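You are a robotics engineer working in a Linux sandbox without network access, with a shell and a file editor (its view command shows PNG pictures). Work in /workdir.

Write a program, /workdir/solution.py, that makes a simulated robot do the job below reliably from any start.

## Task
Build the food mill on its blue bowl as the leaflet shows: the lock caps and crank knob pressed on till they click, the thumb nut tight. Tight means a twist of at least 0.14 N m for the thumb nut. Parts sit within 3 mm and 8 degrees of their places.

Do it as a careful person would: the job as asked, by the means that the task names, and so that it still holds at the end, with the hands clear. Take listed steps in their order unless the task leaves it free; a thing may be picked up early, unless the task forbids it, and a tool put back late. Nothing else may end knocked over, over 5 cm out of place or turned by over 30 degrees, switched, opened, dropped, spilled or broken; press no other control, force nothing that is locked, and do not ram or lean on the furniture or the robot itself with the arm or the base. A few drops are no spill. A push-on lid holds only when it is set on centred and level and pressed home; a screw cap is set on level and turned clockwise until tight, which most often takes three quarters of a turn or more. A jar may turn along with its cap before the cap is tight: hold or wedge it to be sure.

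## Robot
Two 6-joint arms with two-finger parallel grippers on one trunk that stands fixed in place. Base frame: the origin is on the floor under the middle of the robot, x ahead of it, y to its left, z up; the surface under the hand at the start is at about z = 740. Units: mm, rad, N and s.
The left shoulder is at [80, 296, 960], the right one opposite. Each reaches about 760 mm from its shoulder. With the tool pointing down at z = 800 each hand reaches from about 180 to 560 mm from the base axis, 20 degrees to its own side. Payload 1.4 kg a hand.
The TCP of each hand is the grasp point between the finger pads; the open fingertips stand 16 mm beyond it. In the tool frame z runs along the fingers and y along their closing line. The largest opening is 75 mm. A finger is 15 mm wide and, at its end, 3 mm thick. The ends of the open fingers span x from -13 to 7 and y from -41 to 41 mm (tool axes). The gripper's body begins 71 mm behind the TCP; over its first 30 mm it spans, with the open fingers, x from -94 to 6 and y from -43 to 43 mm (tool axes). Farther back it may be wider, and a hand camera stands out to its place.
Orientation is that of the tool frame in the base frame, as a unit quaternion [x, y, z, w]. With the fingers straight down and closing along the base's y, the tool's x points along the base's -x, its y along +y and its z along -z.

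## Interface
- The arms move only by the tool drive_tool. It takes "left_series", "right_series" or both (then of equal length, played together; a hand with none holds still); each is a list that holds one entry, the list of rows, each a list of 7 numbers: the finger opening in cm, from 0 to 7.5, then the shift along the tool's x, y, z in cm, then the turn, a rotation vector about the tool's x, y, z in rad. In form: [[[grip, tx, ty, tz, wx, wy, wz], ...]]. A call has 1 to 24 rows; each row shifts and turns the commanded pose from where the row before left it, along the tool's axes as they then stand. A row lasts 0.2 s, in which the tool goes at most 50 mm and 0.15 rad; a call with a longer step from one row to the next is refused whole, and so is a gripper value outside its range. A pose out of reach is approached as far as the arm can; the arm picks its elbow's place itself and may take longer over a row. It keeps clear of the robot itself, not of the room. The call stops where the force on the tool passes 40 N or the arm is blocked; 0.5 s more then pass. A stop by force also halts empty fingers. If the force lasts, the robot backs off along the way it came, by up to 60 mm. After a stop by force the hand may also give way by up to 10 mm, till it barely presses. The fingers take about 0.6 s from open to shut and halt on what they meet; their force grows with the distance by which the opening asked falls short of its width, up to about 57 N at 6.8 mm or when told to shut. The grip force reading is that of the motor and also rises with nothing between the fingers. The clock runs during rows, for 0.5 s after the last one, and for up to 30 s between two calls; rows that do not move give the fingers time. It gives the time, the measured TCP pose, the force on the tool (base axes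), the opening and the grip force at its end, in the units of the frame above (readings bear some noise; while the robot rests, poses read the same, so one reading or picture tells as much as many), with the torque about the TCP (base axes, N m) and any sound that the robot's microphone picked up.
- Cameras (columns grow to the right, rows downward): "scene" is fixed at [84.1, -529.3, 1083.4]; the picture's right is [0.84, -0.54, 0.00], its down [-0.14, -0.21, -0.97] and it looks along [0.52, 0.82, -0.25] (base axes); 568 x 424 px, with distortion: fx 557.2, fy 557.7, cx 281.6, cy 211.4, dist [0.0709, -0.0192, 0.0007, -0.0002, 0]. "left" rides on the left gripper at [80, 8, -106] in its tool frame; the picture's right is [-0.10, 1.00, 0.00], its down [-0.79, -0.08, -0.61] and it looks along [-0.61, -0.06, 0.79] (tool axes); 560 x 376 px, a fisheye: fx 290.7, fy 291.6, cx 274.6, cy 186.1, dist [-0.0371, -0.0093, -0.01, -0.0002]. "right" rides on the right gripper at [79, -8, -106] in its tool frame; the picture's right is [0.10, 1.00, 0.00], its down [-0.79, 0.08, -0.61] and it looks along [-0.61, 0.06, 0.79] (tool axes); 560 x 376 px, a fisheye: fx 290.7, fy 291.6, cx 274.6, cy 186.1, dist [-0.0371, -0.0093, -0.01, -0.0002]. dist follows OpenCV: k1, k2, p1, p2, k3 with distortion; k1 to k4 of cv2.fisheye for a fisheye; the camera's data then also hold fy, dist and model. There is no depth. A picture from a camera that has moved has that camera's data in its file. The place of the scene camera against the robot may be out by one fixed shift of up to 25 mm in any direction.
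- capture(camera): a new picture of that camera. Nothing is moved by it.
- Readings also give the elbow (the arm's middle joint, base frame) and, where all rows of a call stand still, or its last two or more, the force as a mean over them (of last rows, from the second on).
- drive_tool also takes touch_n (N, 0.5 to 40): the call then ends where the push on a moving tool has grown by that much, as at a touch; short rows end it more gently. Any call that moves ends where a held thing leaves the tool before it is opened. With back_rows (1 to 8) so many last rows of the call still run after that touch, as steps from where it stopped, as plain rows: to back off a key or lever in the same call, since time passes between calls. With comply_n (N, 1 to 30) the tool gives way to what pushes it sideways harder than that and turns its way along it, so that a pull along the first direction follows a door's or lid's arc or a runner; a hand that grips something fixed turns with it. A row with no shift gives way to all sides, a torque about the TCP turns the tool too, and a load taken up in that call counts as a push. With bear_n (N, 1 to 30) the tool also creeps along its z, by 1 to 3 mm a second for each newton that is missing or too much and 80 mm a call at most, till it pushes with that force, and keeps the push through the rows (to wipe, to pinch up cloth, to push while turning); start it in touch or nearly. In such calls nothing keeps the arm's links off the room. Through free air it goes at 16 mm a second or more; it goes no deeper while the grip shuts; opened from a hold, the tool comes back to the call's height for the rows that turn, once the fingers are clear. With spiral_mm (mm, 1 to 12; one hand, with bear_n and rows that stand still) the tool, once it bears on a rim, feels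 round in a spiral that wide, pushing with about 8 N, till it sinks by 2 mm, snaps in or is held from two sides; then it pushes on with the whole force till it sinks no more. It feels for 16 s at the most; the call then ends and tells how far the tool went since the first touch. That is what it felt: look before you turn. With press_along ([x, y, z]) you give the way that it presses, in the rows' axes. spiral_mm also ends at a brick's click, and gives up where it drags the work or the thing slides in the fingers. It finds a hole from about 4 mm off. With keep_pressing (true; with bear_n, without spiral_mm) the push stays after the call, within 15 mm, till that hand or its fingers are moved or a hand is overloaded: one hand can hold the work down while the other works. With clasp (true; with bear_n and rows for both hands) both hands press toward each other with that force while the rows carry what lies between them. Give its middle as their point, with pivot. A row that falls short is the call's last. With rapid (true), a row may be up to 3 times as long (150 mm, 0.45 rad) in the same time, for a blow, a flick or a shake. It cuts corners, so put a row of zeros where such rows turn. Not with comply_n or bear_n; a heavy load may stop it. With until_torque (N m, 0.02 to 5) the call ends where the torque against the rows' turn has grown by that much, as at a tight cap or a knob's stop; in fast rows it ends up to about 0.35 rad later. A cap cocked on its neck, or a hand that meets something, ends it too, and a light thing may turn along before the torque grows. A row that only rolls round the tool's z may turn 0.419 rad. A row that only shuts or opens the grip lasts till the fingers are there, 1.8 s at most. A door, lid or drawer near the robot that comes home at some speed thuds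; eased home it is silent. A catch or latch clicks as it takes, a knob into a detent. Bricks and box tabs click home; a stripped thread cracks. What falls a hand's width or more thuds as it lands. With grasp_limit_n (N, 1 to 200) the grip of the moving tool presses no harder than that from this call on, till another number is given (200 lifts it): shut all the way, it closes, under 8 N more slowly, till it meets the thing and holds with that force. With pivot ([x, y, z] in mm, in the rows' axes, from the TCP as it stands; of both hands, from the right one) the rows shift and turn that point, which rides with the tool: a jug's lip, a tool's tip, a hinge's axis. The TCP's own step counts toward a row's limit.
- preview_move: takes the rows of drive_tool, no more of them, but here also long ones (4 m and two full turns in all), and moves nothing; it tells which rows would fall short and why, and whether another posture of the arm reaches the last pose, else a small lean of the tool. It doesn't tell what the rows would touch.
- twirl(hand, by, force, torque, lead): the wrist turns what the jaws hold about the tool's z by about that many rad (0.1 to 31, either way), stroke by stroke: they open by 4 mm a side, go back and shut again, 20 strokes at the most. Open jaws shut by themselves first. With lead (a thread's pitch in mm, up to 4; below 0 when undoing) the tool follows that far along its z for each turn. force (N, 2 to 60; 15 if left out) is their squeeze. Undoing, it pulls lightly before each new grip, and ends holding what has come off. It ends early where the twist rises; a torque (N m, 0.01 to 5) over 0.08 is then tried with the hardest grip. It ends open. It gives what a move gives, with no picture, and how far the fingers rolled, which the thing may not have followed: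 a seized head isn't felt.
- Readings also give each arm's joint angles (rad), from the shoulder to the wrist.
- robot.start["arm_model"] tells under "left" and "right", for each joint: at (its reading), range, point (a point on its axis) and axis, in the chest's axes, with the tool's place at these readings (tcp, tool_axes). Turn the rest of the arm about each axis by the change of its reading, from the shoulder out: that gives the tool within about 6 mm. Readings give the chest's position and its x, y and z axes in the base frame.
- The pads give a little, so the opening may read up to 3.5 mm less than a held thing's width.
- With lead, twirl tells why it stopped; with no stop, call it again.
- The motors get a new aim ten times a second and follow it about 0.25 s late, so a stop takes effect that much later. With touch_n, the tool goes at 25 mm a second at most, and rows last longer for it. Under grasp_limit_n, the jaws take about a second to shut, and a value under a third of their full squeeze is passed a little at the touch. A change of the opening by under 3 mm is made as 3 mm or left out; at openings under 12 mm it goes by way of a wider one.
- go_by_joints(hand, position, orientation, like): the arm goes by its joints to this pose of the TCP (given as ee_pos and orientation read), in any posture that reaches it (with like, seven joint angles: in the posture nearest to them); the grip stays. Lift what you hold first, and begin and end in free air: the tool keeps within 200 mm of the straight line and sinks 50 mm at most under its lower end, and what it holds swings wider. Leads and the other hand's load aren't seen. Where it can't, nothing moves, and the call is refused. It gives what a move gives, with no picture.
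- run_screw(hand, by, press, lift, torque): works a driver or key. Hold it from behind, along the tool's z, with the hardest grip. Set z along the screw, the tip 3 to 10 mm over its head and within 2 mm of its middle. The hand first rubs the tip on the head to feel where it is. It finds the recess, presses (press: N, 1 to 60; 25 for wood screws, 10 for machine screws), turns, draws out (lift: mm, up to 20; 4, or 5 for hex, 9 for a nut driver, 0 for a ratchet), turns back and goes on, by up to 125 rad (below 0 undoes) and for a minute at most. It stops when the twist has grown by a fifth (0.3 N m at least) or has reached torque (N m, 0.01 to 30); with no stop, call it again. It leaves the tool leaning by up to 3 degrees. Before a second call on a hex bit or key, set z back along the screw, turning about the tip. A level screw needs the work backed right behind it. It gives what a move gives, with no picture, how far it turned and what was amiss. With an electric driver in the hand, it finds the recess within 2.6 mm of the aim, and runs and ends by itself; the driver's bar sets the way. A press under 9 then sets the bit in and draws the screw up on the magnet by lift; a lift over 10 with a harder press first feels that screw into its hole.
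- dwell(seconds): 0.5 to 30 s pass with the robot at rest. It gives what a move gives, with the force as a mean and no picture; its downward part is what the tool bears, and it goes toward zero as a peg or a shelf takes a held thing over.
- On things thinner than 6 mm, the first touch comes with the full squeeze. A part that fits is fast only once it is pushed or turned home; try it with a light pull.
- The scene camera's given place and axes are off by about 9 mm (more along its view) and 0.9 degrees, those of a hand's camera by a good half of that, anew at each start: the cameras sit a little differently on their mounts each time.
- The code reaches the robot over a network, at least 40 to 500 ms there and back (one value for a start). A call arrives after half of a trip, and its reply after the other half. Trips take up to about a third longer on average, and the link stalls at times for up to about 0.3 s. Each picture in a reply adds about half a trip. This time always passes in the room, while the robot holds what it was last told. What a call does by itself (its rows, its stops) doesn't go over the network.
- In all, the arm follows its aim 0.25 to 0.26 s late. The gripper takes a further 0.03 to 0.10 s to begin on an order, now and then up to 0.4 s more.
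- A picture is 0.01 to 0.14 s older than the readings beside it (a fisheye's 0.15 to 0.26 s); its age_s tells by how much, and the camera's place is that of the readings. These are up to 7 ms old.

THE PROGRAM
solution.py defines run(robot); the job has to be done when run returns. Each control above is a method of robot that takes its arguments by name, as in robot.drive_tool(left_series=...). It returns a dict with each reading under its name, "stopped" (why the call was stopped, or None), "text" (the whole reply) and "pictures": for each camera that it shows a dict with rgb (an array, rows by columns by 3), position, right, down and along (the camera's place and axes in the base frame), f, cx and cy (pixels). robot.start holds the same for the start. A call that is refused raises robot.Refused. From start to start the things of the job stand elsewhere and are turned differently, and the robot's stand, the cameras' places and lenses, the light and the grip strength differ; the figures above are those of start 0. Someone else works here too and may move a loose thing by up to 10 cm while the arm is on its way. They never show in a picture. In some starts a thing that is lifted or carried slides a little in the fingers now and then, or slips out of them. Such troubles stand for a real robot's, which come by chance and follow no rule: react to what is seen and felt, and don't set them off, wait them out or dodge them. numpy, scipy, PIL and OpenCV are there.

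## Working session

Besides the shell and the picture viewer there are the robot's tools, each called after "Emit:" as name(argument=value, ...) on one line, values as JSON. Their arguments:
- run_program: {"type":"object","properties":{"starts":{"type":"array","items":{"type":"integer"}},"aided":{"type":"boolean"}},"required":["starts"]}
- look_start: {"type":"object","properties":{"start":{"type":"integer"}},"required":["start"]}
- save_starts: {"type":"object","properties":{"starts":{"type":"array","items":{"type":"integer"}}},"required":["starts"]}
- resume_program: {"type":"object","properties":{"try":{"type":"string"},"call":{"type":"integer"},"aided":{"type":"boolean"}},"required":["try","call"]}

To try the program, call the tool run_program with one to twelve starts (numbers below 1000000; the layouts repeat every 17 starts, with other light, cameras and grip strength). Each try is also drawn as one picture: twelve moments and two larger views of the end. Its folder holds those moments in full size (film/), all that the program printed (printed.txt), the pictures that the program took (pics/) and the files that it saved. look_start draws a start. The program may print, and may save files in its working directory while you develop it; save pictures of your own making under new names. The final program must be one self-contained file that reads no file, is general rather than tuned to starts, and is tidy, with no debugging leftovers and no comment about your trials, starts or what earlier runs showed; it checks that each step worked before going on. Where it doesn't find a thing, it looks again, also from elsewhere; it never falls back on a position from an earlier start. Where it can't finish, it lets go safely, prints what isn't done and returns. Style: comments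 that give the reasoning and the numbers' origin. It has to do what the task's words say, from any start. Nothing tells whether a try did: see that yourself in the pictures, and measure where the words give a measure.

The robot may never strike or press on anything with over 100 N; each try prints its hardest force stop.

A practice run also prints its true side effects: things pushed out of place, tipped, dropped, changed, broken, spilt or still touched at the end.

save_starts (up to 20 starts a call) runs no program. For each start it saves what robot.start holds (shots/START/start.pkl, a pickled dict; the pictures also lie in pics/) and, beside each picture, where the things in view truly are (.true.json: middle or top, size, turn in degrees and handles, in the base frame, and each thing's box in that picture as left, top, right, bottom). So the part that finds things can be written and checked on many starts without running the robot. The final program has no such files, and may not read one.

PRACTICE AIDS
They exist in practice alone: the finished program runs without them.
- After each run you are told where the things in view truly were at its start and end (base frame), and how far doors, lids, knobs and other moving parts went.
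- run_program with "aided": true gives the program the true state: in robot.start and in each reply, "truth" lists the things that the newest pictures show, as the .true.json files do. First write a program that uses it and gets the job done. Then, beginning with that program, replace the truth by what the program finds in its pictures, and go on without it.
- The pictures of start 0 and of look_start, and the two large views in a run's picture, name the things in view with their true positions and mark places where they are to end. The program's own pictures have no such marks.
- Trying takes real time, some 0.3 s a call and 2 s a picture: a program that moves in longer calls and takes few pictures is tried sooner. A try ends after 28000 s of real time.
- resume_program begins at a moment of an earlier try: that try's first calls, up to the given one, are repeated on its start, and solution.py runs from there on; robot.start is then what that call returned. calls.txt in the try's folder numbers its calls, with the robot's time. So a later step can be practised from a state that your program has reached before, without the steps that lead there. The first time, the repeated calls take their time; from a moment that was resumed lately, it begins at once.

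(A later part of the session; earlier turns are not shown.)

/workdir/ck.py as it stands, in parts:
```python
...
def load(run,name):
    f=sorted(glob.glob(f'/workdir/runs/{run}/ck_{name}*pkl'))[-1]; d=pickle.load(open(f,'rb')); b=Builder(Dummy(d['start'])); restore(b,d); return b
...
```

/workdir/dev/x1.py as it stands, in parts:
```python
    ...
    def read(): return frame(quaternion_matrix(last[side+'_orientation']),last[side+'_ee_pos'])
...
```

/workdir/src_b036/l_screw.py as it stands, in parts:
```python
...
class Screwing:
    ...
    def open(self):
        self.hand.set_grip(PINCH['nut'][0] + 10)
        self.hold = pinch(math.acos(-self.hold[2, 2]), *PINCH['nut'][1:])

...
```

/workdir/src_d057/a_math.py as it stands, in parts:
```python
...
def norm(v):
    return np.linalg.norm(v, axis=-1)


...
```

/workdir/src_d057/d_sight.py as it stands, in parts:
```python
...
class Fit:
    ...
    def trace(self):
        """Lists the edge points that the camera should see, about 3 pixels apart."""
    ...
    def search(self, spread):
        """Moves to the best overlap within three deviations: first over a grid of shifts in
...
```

```bash
cd /workdir && sed -n 254,290p runs/058_start134/trace.txt | cut -c1-260; sed -n 226,232p runs/058_start134/trace.txt | cut -c1-260
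```

```text
[584]   look l bow:0.84 bri:0.85 hop:0.84 cap:0.79
[586]   look r bow:0.96! bri:0.89 hop:0.81 cap:0.84
[586]   seen at [-75.1  -0.6  93.6] tilt 0.5 play 0.12
[589]   hover miss [-0.2  0.2 -0.2] F [-1.16  0.14 -1.06]
[594]  lower cap -> 1.5 at [ 1.3 -0.5  0.2] F [0.18 0.61 3.5 ]
[595]   !! ['heard: snap']
[596]   !! ['heard: pop']
[596]  pressed True [[0.36, 0.01, 0.87], [0.18, 0.61, 3.5], [0.41, -0.33, 9.75], [-0.87, 0.51, 2.55]]
[600]   look l bow:0.80 bri:0.83 hop:0.84 cap:0.83
[601]   look r bow:0.99! bri:0.88 hop:0.78 cap:0.70
[601]  left cap est [409.8 106.9 874.4] y16 t0.6 z866.2 true [411 109 875] y-178 t0 z866 | hopper est [481.1  89.8 830.1] y-14 t0.3 z784.0 true [482  91 830] y-14 t0 z784
[601] == crank
[601] CHECKPOINT 9_601 call 786 cpu 59 peak 225 MB clock [727.1]
[604]   look l bow:0.77 hop:0.84 bri:0.78 cra:0.86
[604]  pick left pitch 22 crank est [399.1 297.8 753.1] y122 t0.2 z740.1 true [399 300 753] y122 t0 z740
[606]   look l bow:0.70 hop:0.96! bri:0.00! cra:0.82
[609]   look l bow:0.76! hop:0.00! bri:0.00! cra:0.84
[614]   look l bow:0.67 hop:0.85! bri:0.00! cra:0.79
[614]  picked left open 19.9 slid [-0.7 -0.  -0.2 -0.4  0.4 -2.1]
[616]   look l bow:0.00! hop:0.91 bri:0.90 rot:0.94 cra:0.76
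[619]   look r bow:0.00! hop:0.87 bri:0.84 rot:0.79 cra:0.77
[621]   look l bow:0.00! hop:0.88 bri:0.91 rot:0.89 cra:0.78
[623]   look r bow:0.00! hop:0.88 bri:0.86 rot:0.85 cra:0.77
[623]   seen at [  0.   -0.1 109.5] tilt 0.5 play 0.04
[629]   hover miss [ 1.1 -0.6  0.5] F [-2.34  1.08 -1.59]
[630]   look l bow:0.00! hop:0.84 bri:0.84 rot:0.91 cra:0.79
[632]   look r bow:0.00! hop:0.88 bri:0.86 rot:0.77 cra:0.89
[632]   seen at [  1.2  -0.1 101.7] tilt 0.1 play 0.11
[634]   hover miss [ 0.3  0.1 -0.5] F [ 1.52 -0.94 -0.07]
[635]   look l bow:0.00! hop:0.85 bri:0.88 rot:0.86 cra:0.76
[637]   look r bow:0.00! hop:0.84 bri:0.86 rot:0.78 cra:0.85
[637]   seen at [  0.3   0.5 100.7] tilt 0.1 play 0.03
[646]  lower crank -> 2.7 at [ 0.4 -0.1 -0.5] F [-0.59  0.73 10.46]
[650]   look l bow:0.00! hop:0.86 bri:0.84 rot:0.63 cra:0.82
[651]   look r bow:0.00! hop:0.84 bri:0.86 rot:0.71 cra:0.84
[651]  left crank est [465.9 106.9 878.9] y134 t8.3 z869.3 true [466 109 879] y134 t8 z861 | hopper est [481.3  90.1 830.2] y-14 t0.3 z784.1 true [482  91 830] y-14 t0 z784
[651] == nut
[531]  lower cap -> 0.7 at [ 3.  -1.1 -1. ] F [ 1.39 -0.22  6.35]
[532]   !! ['heard: snap']
[533]  pressed True [[-4.53, 1.71, -0.5], [1.39, -0.22, 6.35], [-0.1, 0.12, 11.61], [-4.22, 1.47, 0.39]]
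[537]   look l bow:0.00! bri:0.85 hop:0.94 cap:0.80
[539]   look r bow:0.00! bri:0.96 cra:0.75 hop:0.82 cap:0.83
[539]  left cap est [549.8  72.7 872.8] y16 t0.2 z864.6 true [553  74 873] y27 t0 z865 | hopper est [478.7  89.9 830.1] y-14 t0.3 z784.0 true [482  91 830] y-14 t0 z784
[539] == cap
```

```bash
cd /workdir && cat src/j_carry.py
```

```text
# ----------------------------------------------------------------------------------------------
# Taking a part up and putting it down.
# ----------------------------------------------------------------------------------------------

ROUND = [i * 15 * DEG for i in range(24)]
# The turns about its axis that leave a part the same for the fingers.
TURNS = {'hopper': [0, math.pi], 'bridge': [0, math.pi], 'crank': [0]}
# Width between the fingers, height of the fingertips over the foot, and top of the gripped wall.
PINCH = {'disc': (11, 11, 28), 'rotor': (11, 52, 77), 'spring': (15, 7, 20), 'collar': (22, 2, 10),
         'bridge': (22, 2, 10), 'cap': (16.5, 5, 16.5), 'crank': (22.5, 2, 10), 'nut': (26.5, 11, 21.5),
         'knob': (22, 14, 31.5)}
# Fallen over, a part is gripped across its axis at this height, or by its faces, so far apart.
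WAIST = {'rotor': 72, 'spring': 11, 'collar': 5.5, 'cap': 9.5, 'nut': 17.5, 'knob': 18.8}
FACES = {'collar': 10, 'bridge': 10, 'crank': 10, 'cap': 16.4, 'knob': 31.3}
PADS = shift(z=10)                  # the middle of a pinch, in the tool's frame
HARDEST = 200                       # as a limit of the grip's force, this lifts it
AWKWARD = 22                        # beyond this strain, a part is first moved to a better place


class Hold:
    """A way to hold a part: the tool's pose in the part's frame."""

    def __init__(self, tool, width, cost, slant=np.zeros(3)):
        self.tool, self.width, self.cost = tool, width, cost
        self.slant = slant          # sideways part of the way in, for each mm of its height

    def turned(self, turn):
        R = rot_z(turn)
        return Hold(frame(R) @ self.tool, self.width, self.cost, R @ self.slant)

    def at(self, pose, back=0.0):
        """The tool's pose for a part's pose, drawn back along the way in."""
        return raised(pose @ shift(*self.slant * back) @ self.tool, back)


def pinch(pitch, tips, top):
    """The tool's pose for gripping an upright wall on the z axis. The fingers' lowest corner is
    at the height 'tips', and the middle of the pads meets the middle of the wall they cover."""
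    R = aimed(0, pitch)
    z = tips - min((R @ (x, 0, 16))[2] for x in (FINGER_FRONT, FINGER_SECTIONS[0][1]))
    covered = min(top - tips, 24)
    pad = R @ (-0.15 * covered, 0, 16 - covered / 2)
    return frame(R, (-pad[0], 0, z))


def fallen_holds(name, pose):
    """Gripped across its axis with the tool leaned back, a part stands up as the tool leans forward."""
    rest, grips = resting(name, *attitude(pose)), []
    if name in WAIST:
        x, y, z = apply(rest, WAIST[name] * UP)
        tips = max(3, z - 8)
        grips += [(frame(rot_z(a), (x, y, 0)), tips, 2 * z - tips, PINCH[name][0], 0) for a in (0, math.pi)]
    if name in FACES and abs(pose[2, 2]) < 0.2:
        x, y, z = apply(rest, FACES[name] / 2 * UP)
        grips += [(frame(rot_z(a * DEG), (x, y, 0)), z - 2, 2 * z, FACES[name], 3) for a in (90, -90)]
    return [Hold(inv(rest) @ at @ pinch(pitch * DEG, tips, top), width, extra + cost)
            for at, tips, top, width, extra in grips
            for pitch, cost in ((-30, 0), (-22, 1), (-14, 2), (0, 3), (12, 2), (22, 1), (33, 2), (39, 2.5), (45, 3))]


def blade_holds(pose):
    """Where a fallen rotor's shaft is out of reach, it is first moved by the flat of its upper blade."""
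    vertical = pose[2, :3]
    up = unit(vertical * (1, 1, 0))
    point = np.array([25, 12, 0]) * np.sign(up @ (25, 12, 0)) + 0.5 * UP
    return [Hold(frame(np.column_stack([cross(across, up), across, up]), point) @ pinch(pitch * DEG, -6, 10), 2, AWKWARD,
                 up / (up @ vertical) - vertical)
            for across in (UP, -UP) for pitch in (22, 0, 35, 45)]


def ready(name, pose):
    """Whether a part can go to the mill from this pose. Only the knob has room there for a level hand."""
    return name == 'knob' or not fallen(pose)


def righted(name, pose):
    """The tilted pose at which a fallen part is let go, to drop onto its foot. At table height the tool
    leans through 75 degrees at most; the rotor tips back from up to 53, the flat parts from up to 63."""
    return landed(name, pose, (38 if name == 'rotor' else 15 if name in WAIST else 48) * DEG)


def holds_for(name, pose):
    if fallen(pose):
        return fallen_holds(name, pose) + (blade_holds(pose) if name == 'rotor' else [])
    # Leaned by 22 degrees, a finger is symmetric about the vertical and needs the least room.
    pitches = [(p * DEG, abs(p - 22) / 8) for p in (22, 28, 14, 34, 40, 45, 50, 0)]
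    if name == 'hopper':
        # By the wall, which leans out by 21 degrees and is 57 mm from the axis 14 mm under the rim.
        found = []
        for bearing, side, (pitch, cost) in itertools.product(range(45, 136, 15), (1, -1), pitches[:4]):
            wall = frame(rot_z((bearing - 90 * side) * DEG)) @ frame(rot_x(-side * 21 * DEG), (0, side * 55.7, 55))
            found.append(Hold(wall @ pinch(pitch, -12, 14), 3.5, cost + abs(bearing - 90) / 45,
                              wall[:3, 2] / wall[2, 2] - UP))
        return found
    width, tips, top = PINCH[name]
    bearings = (0, 20, -20, 180, 160, 200) if name == 'crank' else (0,)
    found = [Hold(frame(rot_z(b * DEG)) @ pinch(pitch, tips, top), width, cost + abs(wrap(b, 180)) / 20)
             for pitch, cost in pitches for b in bearings]
    if name == 'crank':
        # Where there is no room at its hub, it is first moved by its pin.
        found += [Hold(frame(rot_z(b), (PIN_X, 0, 0)) @ pinch(pitch, 11, 26), 8, AWKWARD + cost)
                  for pitch, cost in pitches[:5] for b in ROUND[::2]]
    return found


class Porter:
    """Plans holds and carries them out."""

    def __init__(self, cell, finder):
        self.cell, self.belief, self.finder = cell, cell.belief, finder
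        self.shunned = []           # tool poses that proved hard to get to or to grasp at

    # ---- planning

    def strain(self, hand, hold, pose, obstacles, spare, back):
        """How awkward it is to hold a part at that pose with the fingers 'spare' mm open, and to
        come or go by 'back' mm; endless if it can't be done."""
        T = hold.at(pose)
        q = hand.reach(T)
        if q is None:
            return FREE
        room = min(hand.chain.room(q), hand.chain.room(hand.reach(hold.at(pose, back), q)))
        if room < 0:
            return FREE
        wrist = hand.chain.wrist(q)
        gap = min(self.cell.clearance(hold.at(pose, b), wrist, hold.width + spare, obstacles, enough=12, passing=False)
                  for b in (0, 12, 30))
        sunk = max(0, TABLE - apply(T, gripper_cloud(hold.width))[:, 2].min())
        if gap < 1.5 or sunk > 4:
            return FREE
        failures = sum(norm(twist_of(inv(S) @ T) / spreads(12, 12)) < 1 for S in self.shunned)
        # Within 120 mm of each other, one wrist meets the other hand's camera.
        crowding = max(0, 250 - norm((T - self.cell.other(hand).pose)[:2, 3])) / 4
        return (0.5 * (12 - gap) + 0.4 * max(0, 12 - room / DEG) + 5 * max(0, 1 - q[2])
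                + abs(q[5]) + abs(q[4] - math.pi / 2) + 6 * failures + crowding + sunk)

    def options(self, hand, hold, name, poses, obstacles, spare, back):
        """Over the poses and the part's turns, easiest first: (strain, turned hold, pose)."""
        found = []
        for pose, turn in itertools.product(poses, [0] if slanted(poses[0]) else TURNS.get(name, ROUND)):
            option = hold.turned(turn)
            T = option.at(pose)
            aside = abs(wrap(yaw_of(T @ frame(rot_z(math.pi / 2))) - math.pi / 2 - hand.heading_to(T[:3, 3])))
            found.append((aside, option, pose))
        weighed = []
        for aside, option, pose in sorted(found, key=lambda f: f[0]):
            if aside < min([110 * DEG] + [w[0] + 0.5 for w in weighed]):
                # At the mill, a hand that comes from aside spoils the other camera's view.
                cost = max(0, aside / DEG - 40) / 2 * (pose[2, 3] > TABLE + 20)
                weighed.append((cost + self.strain(hand, option, pose, obstacles, spare, back), option, pose))
        return sorted((w for w in weighed if w[0] < FREE), key=lambda w: w[0])

    def plan(self, hand, part, goals, rise, start=None):
        """The easiest way from the part's pose, or from a supposed one, to one of the goals:
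        (cost, hold at the start, the part's pose at the goal for that same hold)."""
        pose = part.pose if start is None else start
        others = self.cell.obstacles(part, hand)
        best = FREE, None, None
        for hold in sorted(holds_for(part.name, pose), key=lambda h: h.cost):
            takings = hold.cost < best[0] and self.options(
                hand, hold, part.name, [pose], others + [(part.shape, inv(pose))], 20, 45)
            givings = takings and self.options(hand, hold, part.name, goals, others, 8, rise)
            if givings and hold.cost + takings[0][0] + givings[0][0] < best[0]:
                ends = [self.first_allowed(hand, options) if start is None else options[0] for options in (takings, givings)]
                (there, taken, _), (here, given, goal) = ends
                if hold.cost + there + here < best[0]:
                    best = hold.cost + there + here, taken, given.at(goal) @ inv(taken.tool)
        return best

    def first_allowed(self, hand, options):
        """Only the robot knows exactly where its own body and other arm are in the way. Corrections
        need about 8 mm more."""
        allowed = (option for option in options if hand.clear_of_robot([option[1].at(option[2], b) for b in (45, 0)], 8))
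        return next(allowed, (FREE, None, None))

    def free_poses(self, part, rest):
        """For each place that both arms reach, the best first: the poses in which the part can
        rest there with room for the fingers."""
        others = self.cell.obstacles(part)

        def room(X):
            return min(shape.clearance(apply(into, X), 90) for shape, into in others)

        spots = []
        for x, y in itertools.product(range(300, 601, 20), range(-140, 241, 20)):
            gap = room(np.array([(x, y, TABLE + z) for z in (3, 15, 30, 60)], float))
            if gap > 20 and x > self.cell.front + 25:
                spots.append((math.hypot(x - 390, y - 70) / 30 + max(0, 45 + min(part.shape.spread, 45) - gap) / 4, x, y))
        for _, x, y in sorted(spots):
            poses = [frame(rot_z(a), (x, y, TABLE)) @ rest for a in (ROUND[::2] if part.name in TURNS or slanted(rest) else [0])]
            clouds = [apply(pose, part.shape.cloud) for pose in poses]
            poses = [pose for pose, X in zip(poses, clouds) if self.cell.on_table(X, 15).all() and room(X) > 12]
            if poses:
                yield poses

    # ---- holding

    def close_on(self, hand, part, hold, force):
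        cell = self.cell
        self.shunned.append(hold.at(part.pose))
        span = min(hold.width + 24, 75)
        cell.travel(hand, hold.at(part.pose, 45), max(span, 45))
        for back in (14, 1):
            if not surely_there(part, cell.look(hand, [part]).fits[part]):
                raise Setback(f'the {part.name} is not where it was seen')
            hand.grip = span
            hand.line(hold.at(part.pose, back), step=6 + back)
        hand.settle(hold.at(part.pose), (0, 0, 12), within=1.0)
        hand.set_grip(0, grasp_limit_n=force)
        # The pads give, so the opening reads up to 3.5 mm short of the width.
        if not max(hold.width - 4.5, 0.3 * hold.width) < hand.state.opening < hold.width + 2.5:
            raise Setback(f'the fingers closed to {hand.state.opening} mm on the {part.name}')
        self.shunned.pop()

    def grasp(self, hand, part, hold):
        self.close_on(hand, part, hold, HARDEST)
        part.last_rest = part.pose if part.parent is None else None
        self.belief.attach(part, hand)
        hand.load, hand.hold, hand.held_width = part, hold, hand.state.opening
        # The pads centre the part and square it up; along them it stays where it was.
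        self.belief.loosen(part, spreads((0.4, 2, 0.4), (3, 1, 3)), hand.pose @ PADS)
        self.belief.assume(hand, part, inv(hold.tool), spreads((FREE, 0.3, FREE), (1, FREE, 1)), hold.tool @ PADS)
        self.admit_swivel(hand, 6)

    def admit_swivel(self, hand, degrees):
        """Gripped by its round hub or pin, the crank may turn about it."""
        if hand.load.name == 'crank':
            self.belief.loosen(hand.load, spreads(0, (0, 0, degrees)), frame(hand.load.pose[:3, :3], (hand.pose @ PADS)[:3, 3]))

    def pick(self, hand, part, hold, lift=35):
        self.grasp(hand, part, hold)
        hand.line(raised(hand.pose, lift))
        self.check_load(hand)

    def check_load(self, hand, things=()):
        """Measures how the part lies in the fingers by now, and the things too."""
        part = hand.load
        if hand.emptied():
            raise Setback(f'the {part.name} has slipped out of the fingers')
        self.belief.loosen(part, spreads((0.7, 0.05, 0.7), (0.2, 2, 0.2)), hand.pose @ PADS)
        before = self.belief.snapshot()
        view = self.cell.look(hand, [*things, part])
        # A part that is mostly hidden, deep in the hopper, tells nothing either way.
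        if view.fits[part].match < 0.6 and view.fits[part].seen > 0.25:
            first = self.belief.snapshot()
            self.belief.restore(before)
            self.belief.loosen(part, spreads((4, 0.2, 4), (0.5, 10, 0.5)), hand.pose @ PADS)
            self.admit_swivel(hand, 8)
            wider = self.cell.measure(view, [*things, part])[part]
            if not wider.good or wider.match < view.fits[part].match + 0.05:
                self.belief.restore(first)
                if not view.fits[part].good:
                    raise Setback(f'the {part.name} can\'t be made out in the fingers')
        return view

    def tool_for(self, hand, pose):
        """The tool's pose that gives the held part this pose."""
        return pose @ inv(hand.load.local)

    def hover(self, hand, pose, within):
        """Brings the held part's foot there. From below it rises first: it may hang beside a post."""
        miss = (pose - hand.load.pose)[:3, 3]
        if miss[2] > 2 and norm(miss[:2]) > 3:
            hand.line(raised(hand.pose, miss[2] + 3), 4)
        T = self.tool_for(hand, pose)
        hand.line(T, 4)
        hand.settle(T, hand.load.local[:3, 3], within)

    def lower(self, hand, pose):
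        """Lowers the held part toward the pose until it bears on something, and gives how high
        over the pose that is. In free air friction changes the force read by up to 3 N."""
        def height():
            return hand.load.pose[2, 3] - pose[2, 3]

        free, planned, level = hand.force[2], hand.straight(self.tool_for(hand, raised(pose, height())))[-1], height()
        while level > -9 and hand.force[2] < free + 4:
            level -= 3
            q = hand.straight(self.tool_for(hand, raised(pose, level)))[-1]
            hand.drive([hand.aim + q - planned + 0.6 * (planned - hand.state.q)], 2)
            planned = q
            if hand.halted or hand.emptied():
                raise Setback(f'lowering the {hand.load.name} was stopped: {hand.halted}')
        return height() + hand.SAG * (hand.force[2] - free)

    def feel(self, hand, pose):
        """Feels for the hole in a spiral, and gives the height over the pose afterwards. The
        spiral is wide, because the loose shaft leans along by up to 3 mm before anything slides."""
        hand.drive([], 2, bear_n=5, spiral_mm=6, press_along=(-hand.pose[2, :3]).tolist())
        hand.aim = hand.state.q
        return hand.load.pose[2, 3] - pose[2, 3] + 5 * hand.SAG

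    def let_go(self, hand, parent, spare, away):
        part = hand.load
        hand.aim = hand.state.q
        self.belief.attach(part, parent)
        hand.load = None
        hand.set_grip(hand.state.opening + spare)
        hand.line(shift(*away) @ hand.pose)

    def set_down(self, hand, pose, blind=False):
        """Blind, it allows for a part that has slid down as far as it can: 30 mm, for the rotor."""
        part = hand.load
        self.shunned.append(self.tool_for(hand, pose))
        self.cell.travel(hand, self.tool_for(hand, raised(pose, 60 if blind else 30)))
        self.shunned.pop()
        if not blind:
            self.check_load(hand)
        self.hover(hand, raised(pose, 36 if blind else 6), 1.5)
        self.lower(hand, pose)
        # A part that is let go tilted may lean on a finger, which is then drawn out lengthwise.
        rest = landed(part.name, pose)
        part.astray = tilt_of(pose) > tilt_of(rest) + 5 * DEG
        out = -hand.pose[:3, 2] if part.astray else UP + pose[:3, :3] @ hand.hold.slant
        self.let_go(hand, None, 10 if part.astray else 14, 40 * out)
        self.finder.lay(part, rest, 3, 5)

    def put_back(self, hand, blind):
        """Puts the held part where it was taken from, or, if that was the mill, on a free place.
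        Blind, the part is taken to lie in the fingers as it was grasped."""
        part, hold = hand.load, hand.hold
        self.cell.park(self.cell.other(hand))
        if blind:
            self.belief.put(part, hand, hand.pose @ inv(hold.tool), spreads(3, 5))
        else:
            self.check_load(hand)
        if part.last_rest is not None:
            return self.set_down(hand, part.last_rest, blind)
        for poses in self.free_poses(part, resting(part.name)):
            for _, given, pose in self.options(hand, hold, part.name, poses, self.cell.obstacles(part), 14, 45):
                return self.set_down(hand, given.at(pose) @ inv(hold.tool), blind)
        raise Setback(f'there is no place to put the {part.name} down')

    # ---- fetching

    def locate(self, part):
        """Makes sure where a part is just now, and which way up."""
        there = part.known and not part.astray and self.finder.confirm(self.cell.hand_for(part.middle), part)
        if not there:
            self.finder.search(part)
        if part.name in ('cap', 'knob') and (fallen(part.pose) or not there):
            self.finder.orient(part)

    def approach(self, part, goals, rise):
        """Gets the part to where the left hand can take it to one of the goals; gives the hold
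        and that goal. One that has landed upside down needs three moves at most."""
        cell = self.cell
        for moves in range(4):
            self.locate(part)
            cell.park(cell.right)
            cost, hold, goal = self.plan(cell.left, part, goals, rise) if ready(part.name, part.pose) else (FREE, None, None)
            if cost < AWKWARD or part.parent is not None or moves == 3 or not self.bring_near(part, goals, rise):
                break
        if hold is None:
            raise Setback(f'there is no way to hold the {part.name}')
        return hold, goal

    def onward(self, part, pose, goals, rise):
        """How awkward the next move would be with the part at that pose: to the goals, or onto its foot."""
        if ready(part.name, pose):
            return self.plan(self.cell.left, part, goals, rise, pose)[0]
        goals = [turning(apply(pose, part.shape.middle), a) @ righted(part.name, pose) for a in ROUND[::2]]
        return min(self.plan(hand, part, goals, 35, pose)[0] for hand in self.cell.hands)

    def bring_near(self, part, goals, rise):
        """Moves the part to where the left hand can go on with it; gives whether there was a way.
        If it can, it stands a fallen part up on the way, or lays one that is upside down on its side."""
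        cell = self.cell
        cell.park(cell.left)
        tilt, roll = attitude(part.pose)
        if tilt > 120 * DEG:
            tilts = [105 * DEG]
        else:
            tilts = [tilt] if ready(part.name, part.pose) else [tilt_of(righted(part.name, part.pose)), tilt]
        for tilt in tilts:
            plans = [(FREE, None, None, None)]
            for poses in itertools.islice(self.free_poses(part, resting(part.name, tilt, roll)), 12):
                poses = [p for p in poses if self.onward(part, landed(part.name, p), goals, rise) < AWKWARD - 3]
                plans += [(*self.plan(hand, part, poses, 35), hand) for hand in cell.hands if poses]
                if min(plan[0] for plan in plans) < AWKWARD / 2:
                    break
            _, hold, pose, hand = min(plans, key=lambda plan: plan[0])
            if hold is not None:
                self.pick(hand, part, hold)
                self.set_down(hand, pose)
                return True
        return False
```

```bash
cd /workdir && cat lg.py; timeout 120 python lg.py 058_start134 588 601 | cut -c1-250; cat runs/0[345]*/trace.txt | grep -o "heard: [a-z ,]*" | sort | uniq -c; grep -l "heard:.*pop" runs/0*/trace.txt
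```

```text
import pickle,sys,re
L=pickle.load(open(f'/workdir/runs/{sys.argv[1]}/log.pkl','rb'))['log']
a=int(sys.argv[2]); b=int(sys.argv[3]) if len(sys.argv)>3 else None
for i,(n,k,r) in list(enumerate(L))[a:b]:
    if n=='capture': print(i,n,k['camera']); continue
    side='right' if 'right_series' in k or k.get('hand')=='right' else 'left'
    rows=k.get(side+'_series',[[]])[0]
    extra=[l for l in r['text'].split('\n') if not re.match(r'(left_|right_|chest|clock|left joints|right joints|stops so far)',l)]
    print(i,n,side,len(rows),{x:y for x,y in k.items() if 'series' not in x},r.get('clock'),r.get(side+'_ee_pos'),'F',r.get(side+'_mean force',r.get(side+'_wrist_force')),'o',r.get(side+'_opening'),r.get(side+'_grip_force'),extra or '')
588 drive_tool left 3 {} 715.2 [404.2, 101.7, 907.7] F [-1.16, 0.14, -1.06] o 15.7 59.3 
589 drive_tool left 3 {} 716.4 [404.3, 101.8, 907.1] F [-0.38, 0.01, 0.59] o 15.7 59.1 
590 drive_tool left 3 {} 717.6 [405.1, 101.5, 903.5] F [-0.26, 0.3, 1.61] o 15.7 58.9 
591 drive_tool left 3 {} 718.8 [405.2, 100.9, 899.2] F [0.44, -0.05, 0.98] o 15.7 58.8 
592 drive_tool left 3 {} 720.0 [405.0, 101.0, 896.9] F [0.36, 0.01, 0.87] o 15.7 58.5 
593 drive_tool left 3 {} 721.2 [405.0, 100.1, 894.2] F [0.18, 0.61, 3.5] o 15.7 58.5 
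594 drive_tool left 4 {} 722.5 [404.2, 101.6, 892.5] F [0.41, -0.33, 9.75] o 15.7 58.9 ['heard: snap']
595 drive_tool left 3 {} 723.7 [405.3, 100.1, 894.8] F [-0.87, 0.51, 2.55] o 15.7 58.7 ['heard: pop']
596 drive_tool left 1 {} 724.7 [404.0, 100.7, 893.7] F [0.95, -0.26, 1.2] o 25.9 0.1 
597 drive_tool left 1 {} 725.5 [404.0, 100.7, 893.6] F [0.66, -0.63, 0.47] o 25.9 0.1 
598 drive_tool left 5 {} 727.1 [404.0, 101.1, 935.5] F [0.27, -0.07, -1.06] o 25.9 0.2 
599 capture left
600 capture right
      1 heard: pop
    247 heard: snap
     15 heard: thud
runs/058_start134/trace.txt
```

```bash
cd /workdir && ls runs/058_start139 runs/058_start139/film start0/pics | head -60; python - <<'E'
import pickle
L=pickle.load(open('runs/058_start139/log.pkl','rb'))['log']
for n,k,r in L[::-1]:
    if r.get('truth'):
        for t in r['truth'][:4]: print(t)
        break
for n,k,r in L:
    if 'heard' in r and r['heard']: print(repr(r['heard'])); break
E
grep -E " left cap" runs/058_start136/trace.txt | cut -c1-140
```

```text
runs/058_start139:
calls.txt
ck_10_721.pkl
ck_11_1071.pkl
ck_1_22.pkl
ck_2_93.pkl
ck_3_191.pkl
ck_3_206.pkl
ck_4_332.pkl
ck_5_398.pkl
ck_6_458.pkl
ck_7_546.pkl
ck_8_596.pkl
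ck_9_646.pkl
ck_end.pkl
ck_screw.pkl
ck_tighten.pkl
film
film.png
log.pkl
ov
pics
printed.txt
solution.py
trace.txt

runs/058_start139/film:
00_0s.png
01_63s.png
02_111s.png
03_175s.png
04_275s.png
05_453s.png
06_724s.png
07_890s.png
08_1097s.png
09_1348s.png
10_1659s.png
11_1960s.png

start0/pics:
000_left.json
000_left.png
000_right.json
000_right.png
000_scene.json
000_scene.png
{'name': 'mill bowl', 'centre': [527.0, 234.0, 771.0], 'size': [126.0, 126.0, 62.0], 'yaw': 50.0, 'tilt': 0, 'foot_top_z': [740.0, 802.0]}
{'name': 'mill hopper', 'centre': [528.0, 235.0, 830.0], 'size': [170.0, 128.0, 93.0], 'yaw': -26.0, 'tilt': 0, 'foot_top_z': [784.0, 877.0]}
{'name': 'sieve disc', 'centre': [529.0, 236.0, 801.0], 'size': [76.0, 76.0, 29.0], 'yaw': -61.0, 'tilt': 0, 'foot_top_z': [787.0, 816.0]}
{'name': 'mill rotor', 'centre': [530.0, 236.0, 840.0], 'size': [71.0, 70.0, 99.0], 'yaw': -75.0, 'tilt': 0, 'foot_top_z': [790.0, 889.0]}
'snap'
[533]  left cap est [597.1 266.  873.2] y-17 t0.3 z865.0 true [598 269 873] y105 t0 z865 | hopper est [525.7 249.7 830.2] y13 t0.1 z784.1 tr
[578]  left cap est [454.9 233.4 873.6] y28 t0.4 z865.4 true [456 237 873] y156 t0 z865 | hopper est [526.1 249.7 830.2] y13 t0.2 z784.1 tru
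```

View /workdir/runs/058_start139/film.png

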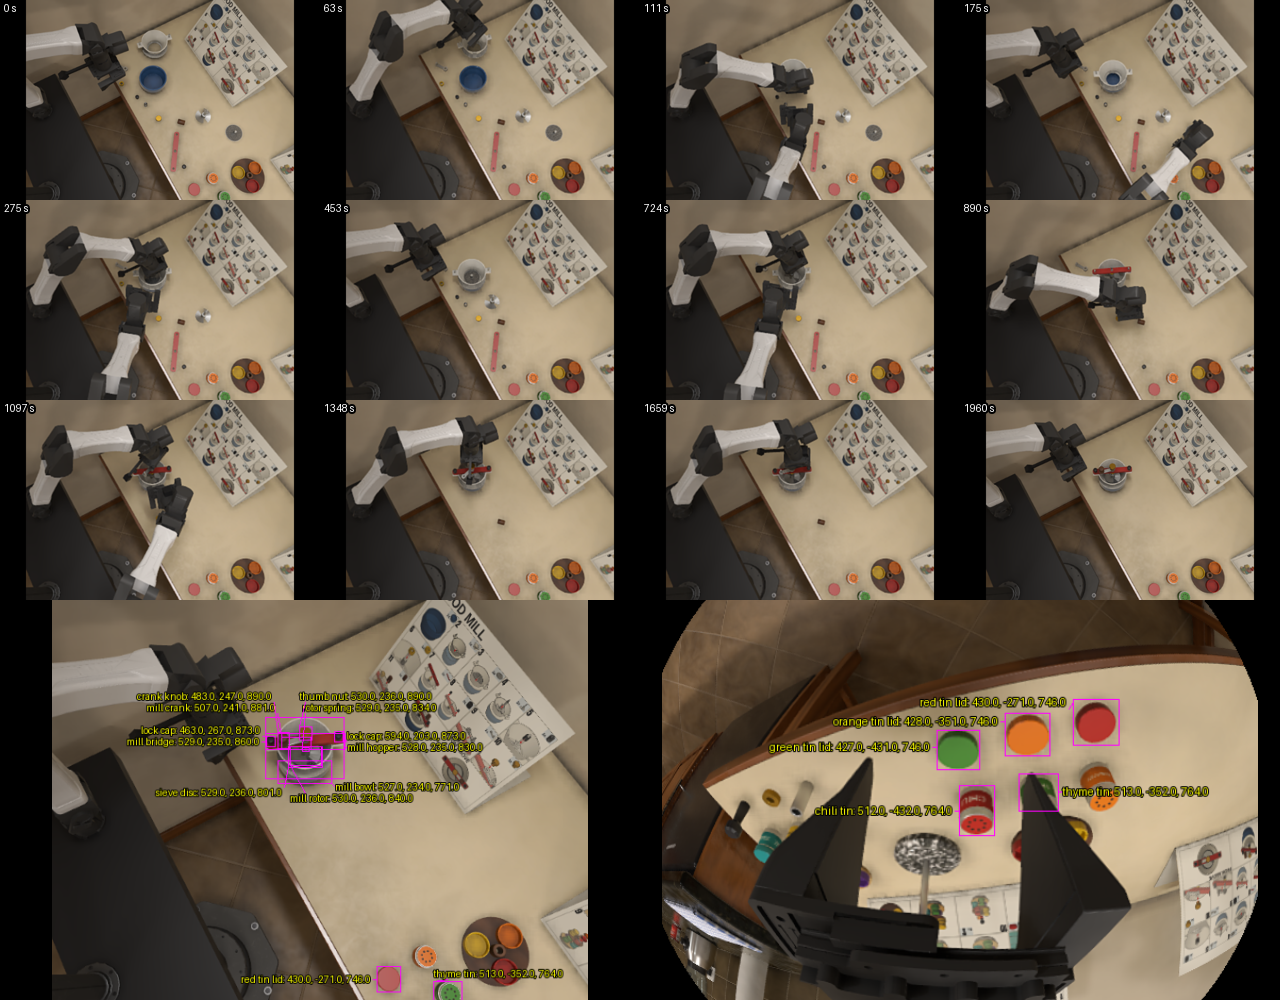

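```bash
cd /workdir && cat > t105.py <<'E'
import pickle,sys,glob,re,numpy as np
# lateral offsets from the bowl's axis, at a few moments
for d in sorted(sum([glob.glob('runs/%s_*'%a) for a in sys.argv[1:]],[])):
    try: L=pickle.load(open(d+'/log.pkl','rb'))['log']
    except Exception: continue
    tr=open(d+'/trace.txt').read()
    m=re.search(r'\[(\d+)\] CHECKPOINT screw',tr); k=re.search(r'\[(\d+)\] == knob',tr)
    if not m or not k: continue
    out=[]
    for upto in (int(m[1]),int(k[1]),len(L)):
        got=None
        for n,kw,r in L[:upto][::-1]:
            t={x['name']:np.array(x['centre'][:2]) for x in r.get('truth',[])}
            if all(x in t for x in ('mill bowl','mill hopper','mill rotor','mill bridge')): got=t; break
        b=got['mill bowl']
        out.append('hop %s bri %s rot %s |%.1f|'%(*[np.int32(got[x]-b) for x in ('mill hopper','mill bridge','mill rotor')],np.linalg.norm(got['mill rotor']-b)))
    print(d[5:],' || '.join(out))
E
timeout 500 python t105.py 058 048 044
```

```text
044_start107 hop [-1  1] bri [0 1] rot [0 2] |2.0| || hop [0 1] bri [0 2] rot [0 3] |3.0| || hop [0 0] bri [1 1] rot [1 2] |2.2|
044_start108 hop [1 1] bri [1 1] rot [2 0] |2.0| || hop [-1  1] bri [-2  1] rot [-3  1] |3.2| || hop [-1  0] bri [0 0] rot [1 0] |1.0|
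044_start109 hop [1 1] bri [1 1] rot [2 2] |2.8| || hop [0 1] bri [0 2] rot [-1  3] |3.2| || hop [-1  1] bri [-1  2] rot [0 3] |3.0|
044_start110 hop [1 0] bri [0 0] rot [1 0] |1.0| || hop [ 0 -1] bri [ 0 -2] rot [-1 -2] |2.2| || hop [-1 -1] bri [ 0 -1] rot [ 0 -1] |1.0|
044_start112 hop [ 0 -1] bri [ 1 -1] rot [ 1 -1] |1.4| || hop [ 1 -1] bri [ 1 -1] rot [ 2 -1] |2.2| || hop [1 0] bri [ 2 -1] rot [ 1 -1] |1.4|
044_start113 hop [0 0] bri [1 0] rot [2 0] |2.0| || hop [ 1 -1] bri [1 0] rot [2 0] |2.0| || hop [ 1 -1] bri [ 2 -1] rot [2 0] |2.0|
044_start114 hop [-1  0] bri [-1  1] rot [-2  1] |2.2| || hop [-1  0] bri [-1  1] rot [-2  2] |2.8| || hop [-1  0] bri [-1  1] rot [-2  2] |2.8|
044_start115 hop [0 1] bri [0 2] rot [-1  2] |2.2| || hop [0 1] bri [0 2] rot [-1  2] |2.2| || hop [0 1] bri [0 2] rot [0 2] |2.0|
044_start116 hop [0 0] bri [0 1] rot [1 0] |1.0| || hop [-1  0] bri [-1  1] rot [-1  2] |2.2| || hop [-1  1] bri [0 1] rot [1 1] |1.4|
044_start117 hop [0 0] bri [1 1] rot [1 1] |1.4| || hop [-1 -1] bri [-1 -2] rot [-2 -2] |2.8| || hop [-1 -1] bri [-1 -2] rot [-1 -2] |2.2|
048_start118 hop [ 1 -1] bri [ 2 -1] rot [ 2 -1] |2.2| || hop [1 0] bri [0 1] rot [0 1] |1.0| || hop [1 0] bri [1 0] rot [1 0] |1.0|
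048_start119 hop [1 0] bri [1 0] rot [2 0] |2.0| || hop [1 0] bri [1 1] rot [1 1] |1.4| || hop [1 0] bri [1 1] rot [1 0] |1.0|
048_start121 hop [1 0] bri [ 2 -1] rot [ 3 -1] |3.2| || hop [-1  0] bri [-2  0] rot [-3  0] |3.0| || hop [0 0] bri [1 1] rot [2 1] |2.2|
048_start122 hop [0 0] bri [1 0] rot [2 0] |2.0| || hop [1 0] bri [1 0] rot [1 1] |1.4| || hop [1 0] bri [1 0] rot [2 1] |2.2|
048_start123 hop [1 0] bri [2 0] rot [2 0] |2.0| || hop [0 1] bri [0 2] rot [-1  3] |3.2| || hop [0 1] bri [0 2] rot [-1  3] |3.2|
048_start124 hop [0 0] bri [1 0] rot [0 1] |1.0| || hop [1 1] bri [1 2] rot [1 3] |3.2| || hop [0 1] bri [0 1] rot [1 2] |2.2|
048_start125 hop [1 0] bri [ 1 -1] rot [ 2 -1] |2.2| || hop [-1  0] bri [-1  0] rot [-2  0] |2.0| || hop [0 0] bri [0 1] rot [1 1] |1.4|
048_start126 hop [0 1] bri [0 1] rot [-1  1] |1.4| || hop [0 1] bri [0 2] rot [-1  3] |3.2| || hop [1 0] bri [2 1] rot [3 1] |3.2|
048_start129 hop [1 0] bri [1 0] rot [2 0] |2.0| || hop [1 0] bri [1 0] rot [1 1] |1.4| || hop [1 0] bri [1 1] rot [1 0] |1.0|
058_start130 hop [ 0 -1] bri [0 0] rot [1 0] |1.0| || hop [ 0 -1] bri [-1 -1] rot [-1 -2] |2.2| || hop [-1 -1] bri [-1 -1] rot [ 0 -2] |2.0|
058_start131 hop [0 1] bri [0 1] rot [0 1] |1.0| || hop [0 0] bri [-1  0] rot [-1  1] |1.4| || hop [-1  0] bri [-1  0] rot [0 0] |0.0|
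058_start132 hop [-1  0] bri [-1  0] rot [-1  0] |1.0| || hop [ 0 -1] bri [-1 -1] rot [-1 -2] |2.2| || hop [-1 -1] bri [0 0] rot [0 0] |0.0|
058_start133 hop [-1  1] bri [0 1] rot [1 0] |1.0| || hop [ 0 -1] bri [ 1 -1] rot [2 0] |2.0| || hop [ 1 -1] bri [ 1 -1] rot [ 2 -1] |2.2|
058_start134 hop [ 0 -1] bri [ 0 -1] rot [ 1 -1] |1.4| || hop [ 0 -1] bri [ 1 -1] rot [ 1 -1] |1.4| || hop [ 0 -1] bri [ 1 -1] rot [ 1 -1] |1.4|
058_start135 hop [2 0] bri [ 3 -1] rot [ 4 -1] |4.1| || hop [1 0] bri [1 0] rot [2 0] |2.0| || hop [1 0] bri [ 1 -1] rot [2 0] |2.0|
058_start136 hop [1 0] bri [1 0] rot [2 0] |2.0| || hop [0 0] bri [0 1] rot [0 1] |1.0| || hop [0 0] bri [0 1] rot [0 1] |1.0|
058_start137 hop [0 0] bri [1 0] rot [2 0] |2.0| || hop [-1  1] bri [-1  0] rot [-1  1] |1.4| || hop [0 1] bri [1 1] rot [1 1] |1.4|
058_start138 hop [ 1 -1] bri [ 2 -1] rot [ 3 -1] |3.2| || hop [-1  0] bri [-2  1] rot [-3  1] |3.2| || hop [0 0] bri [1 0] rot [2 0] |2.0|
058_start139 hop [-1  1] bri [-2  1] rot [-3  1] |3.2| || hop [0 1] bri [0 2] rot [0 2] |2.0| || hop [1 1] bri [2 1] rot [3 2] |3.6|
058_start140 hop [1 1] bri [1 1] rot [1 1] |1.4| || hop [0 1] bri [0 1] rot [0 2] |2.0| || hop [0 1] bri [0 1] rot [0 2] |2.0|
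058_start141 hop [0 0] bri [1 0] rot [1 0] |1.0| || hop [0 1] bri [0 2] rot [0 3] |3.0| || hop [1 1] bri [1 1] rot [2 1] |2.2|
```

```bash
cd /workdir && cat src/l_screw.py
```

```text
# ----------------------------------------------------------------------------------------------
# The thumb nut.
# ----------------------------------------------------------------------------------------------

NUT_HOME, THREAD = 89.0, 1.0        # the nut's foot over the rotor's when screwed down; the pitch
# N m beyond the friction of a free stroke. The task asks for 0.14; the readings scatter by 0.03.
TIGHT = 0.19
# The rotor turns along unless it is pushed onto the sieve: each N holds about 6.5 N mm there,
# and the robot stops at 40 N.
FIRM = 34


class Screwing:
    """Screws the thumb nut down and tightens it. The mill stands too far off for the tool to
    point straight down, so the leaning tool swings about the shaft, stroke by stroke."""

    def __init__(self, builder, nut):
        self.builder, self.cell, self.belief, self.hand, self.nut = builder, builder.cell, builder.belief, builder.hand, nut
        self.rotor = self.cell.part('rotor')
        if self.hand.load is None:
            builder.porter.grasp(self.hand, nut, builder.porter.approach(nut, [nut.pose], 45)[0])
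        self.belief.attach(nut, self.rotor)
        self.hand.load = None
        self.belief.assume(self.rotor, nut, frame(rot_z(yaw_of(nut.local)), nut.local[2, 3] * UP),
                           spreads((0.3, 0.3, FREE), (0.2, 0.2, FREE)))
        self.cell.park(self.cell.right)
        self.heading = self.hand.heading_to(nut.middle)
        self.angle = wrap(yaw_of(self.hand.pose) + math.pi - self.heading)
        self.hold = inv(frame(rot_z(self.heading + self.angle), nut.pose[:3, 3])) @ self.hand.pose

    def pose(self, angle):
        return frame(rot_z(self.heading + angle), self.nut.pose[:3, 3]) @ self.hold

    def widest(self, side):
        """How far the tool can swing to that side."""
        hand = self.hand
        for limit in np.arange(70, -31, -10) * side * DEG:
            try:
                path = hand.arc(self.pose, self.angle, limit + side * 4 * DEG)
            except Setback:
                continue
            if hand.reach(self.pose(limit + side * 4 * DEG), path[-1], 0.7) is not None and hand.allowed(path):
                return limit
        raise Setback('there is no room to turn the nut')

    def stand_up(self):
        """Leans the open hand as little as a wide swing allows: the soft wrist then gives least
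        under a push."""
        self.swing(0.0)
        for pitch in range(14, 47, 4):
            self.hold = pinch(pitch * DEG, *PINCH['nut'][1:])
            poses = self.pose(-55 * DEG), self.pose(55 * DEG), raised(self.pose(0.0), 45)
            if all(self.hand.reach(T, margin=0.7) is not None for T in poses):
                break
        self.hand.line(self.pose(0.0))

    def stroke(self, to, push, step=FREE, enough=FREE):
        """Turns the held nut while pushing down, until the last three twists are enough.
        Gives the twists read after each step."""
        hand, asked, twists = self.hand, 1.5 * push, []
        start = hand.pose
        q = hand.straight(self.pose(self.angle))[-1]
        for _ in range(4):
            hand.drive([hand.pushing(q, -asked * UP)], 2)
            if push < 10 or hand.force[2] > push - 2 or hand.halted:
                break
            asked += 1.2 * (push - hand.force[2])
        for a in np.linspace(self.angle, to, 2 + int(abs(to - self.angle) / step))[1:]:
            if not hand.halted:
                hand.drive([hand.pushing(q, -asked * UP) for q in hand.arc(self.pose, self.angle, a, min(step / 2, 6 * DEG))])
            if hand.halted or push > 10 and hand.force[2] < push / 3:
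                hand.aim = hand.state.q
                raise Setback(f'turning the nut was stopped: {hand.halted or "the push was lost"}')
            self.angle = a
            twists.append(hand.torque[2] + cross((hand.pose[:3, 3] - self.nut.pose[:3, 3]) / 1000, hand.force)[2])
            if len(twists) > 2 and np.mean(twists[-3:]) > enough:
                break
        hand.drive(hand.straight(self.pose(self.angle)), 2)
        sunk = THREAD * wrap(yaw_of(start) - yaw_of(hand.pose)) / (2 * math.pi)
        self.nut.local = raised(self.nut.local, -min(sunk, self.proud()))
        hand.set_grip(PINCH['nut'][0] + 10)
        return twists

    def proud(self):
        return self.nut.local[2, 3] - NUT_HOME

    def swing(self, angle):
        self.hand.follow(self.hand.arc(self.pose, self.angle, angle))
        self.angle = angle

    def regrip(self, angle, look=True):
        hand = self.hand
        self.swing(angle)
        if look:
            self.measure()
        hand.settle(self.pose(angle), PADS[:3, 3], 1.0, 3)
        hand.set_grip(0, grasp_limit_n=HARDEST)
        if abs(hand.state.opening - PINCH['nut'][0] + 1) > 3:
            raise Setback(f'the fingers closed to {hand.state.opening} mm on the nut')

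    def measure(self):
        self.builder.disturb(1.2)
        self.belief.loosen(self.nut, spreads((0.3, 0.3, 0.5), 0))
        return self.cell.look(self.hand, [self.nut]).fits[self.nut].good

    def run_down(self, low, high):
        """Light strokes, till the nut is within a turn of home. Gives the twist read meanwhile."""
        twists = []
        for count in range(45):
            self.regrip(high, count % 2 == 0)
            twists += self.stroke(low, 6, 25 * DEG if count < 4 else FREE)
            if count > 0 and self.proud() < 0.8:
                return float(np.median(twists))
        raise Setback('the nut does not go down the thread')

    def tighten(self, low, high, friction):
        """Turns on under a firm push until the twist has risen to TIGHT."""
        for _ in range(10):
            self.regrip(high)
            if np.mean(self.stroke(low, FIRM, 6 * DEG, friction + TIGHT)[-3:]) > friction + TIGHT:
                return
        raise Setback('the nut does not get tight')

    def leave(self):
        self.swing(0.0)
        self.measure()
        self.hand.line(raised(self.hand.pose, 45))

    def run(self):
        # A first stroke starts the thread before the nut is let go.
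        self.stroke(self.widest(-1), 6)
        self.stand_up()
        swing = self.widest(-1), self.widest(1)
        self.tighten(*swing, self.run_down(*swing))
        self.leave()
        if self.proud() > 2:
            raise Setback(f'the nut is tight {self.proud():.1f} mm short of the crank')

    def turn_on(self, by):
        """Turns the tight nut, and the shaft with it, clockwise."""
        self.hand.set_grip(PINCH['nut'][0] + 10)
        self.stand_up()
        low, high = self.widest(-1), self.widest(1)
        strokes = math.ceil(by / (high - low))
        for _ in range(strokes):
            self.regrip(by / strokes / 2 + (low + high) / 2)
            self.stroke(self.angle - by / strokes, 6)
        self.leave()


def run(robot):
    Builder(robot).build()
```

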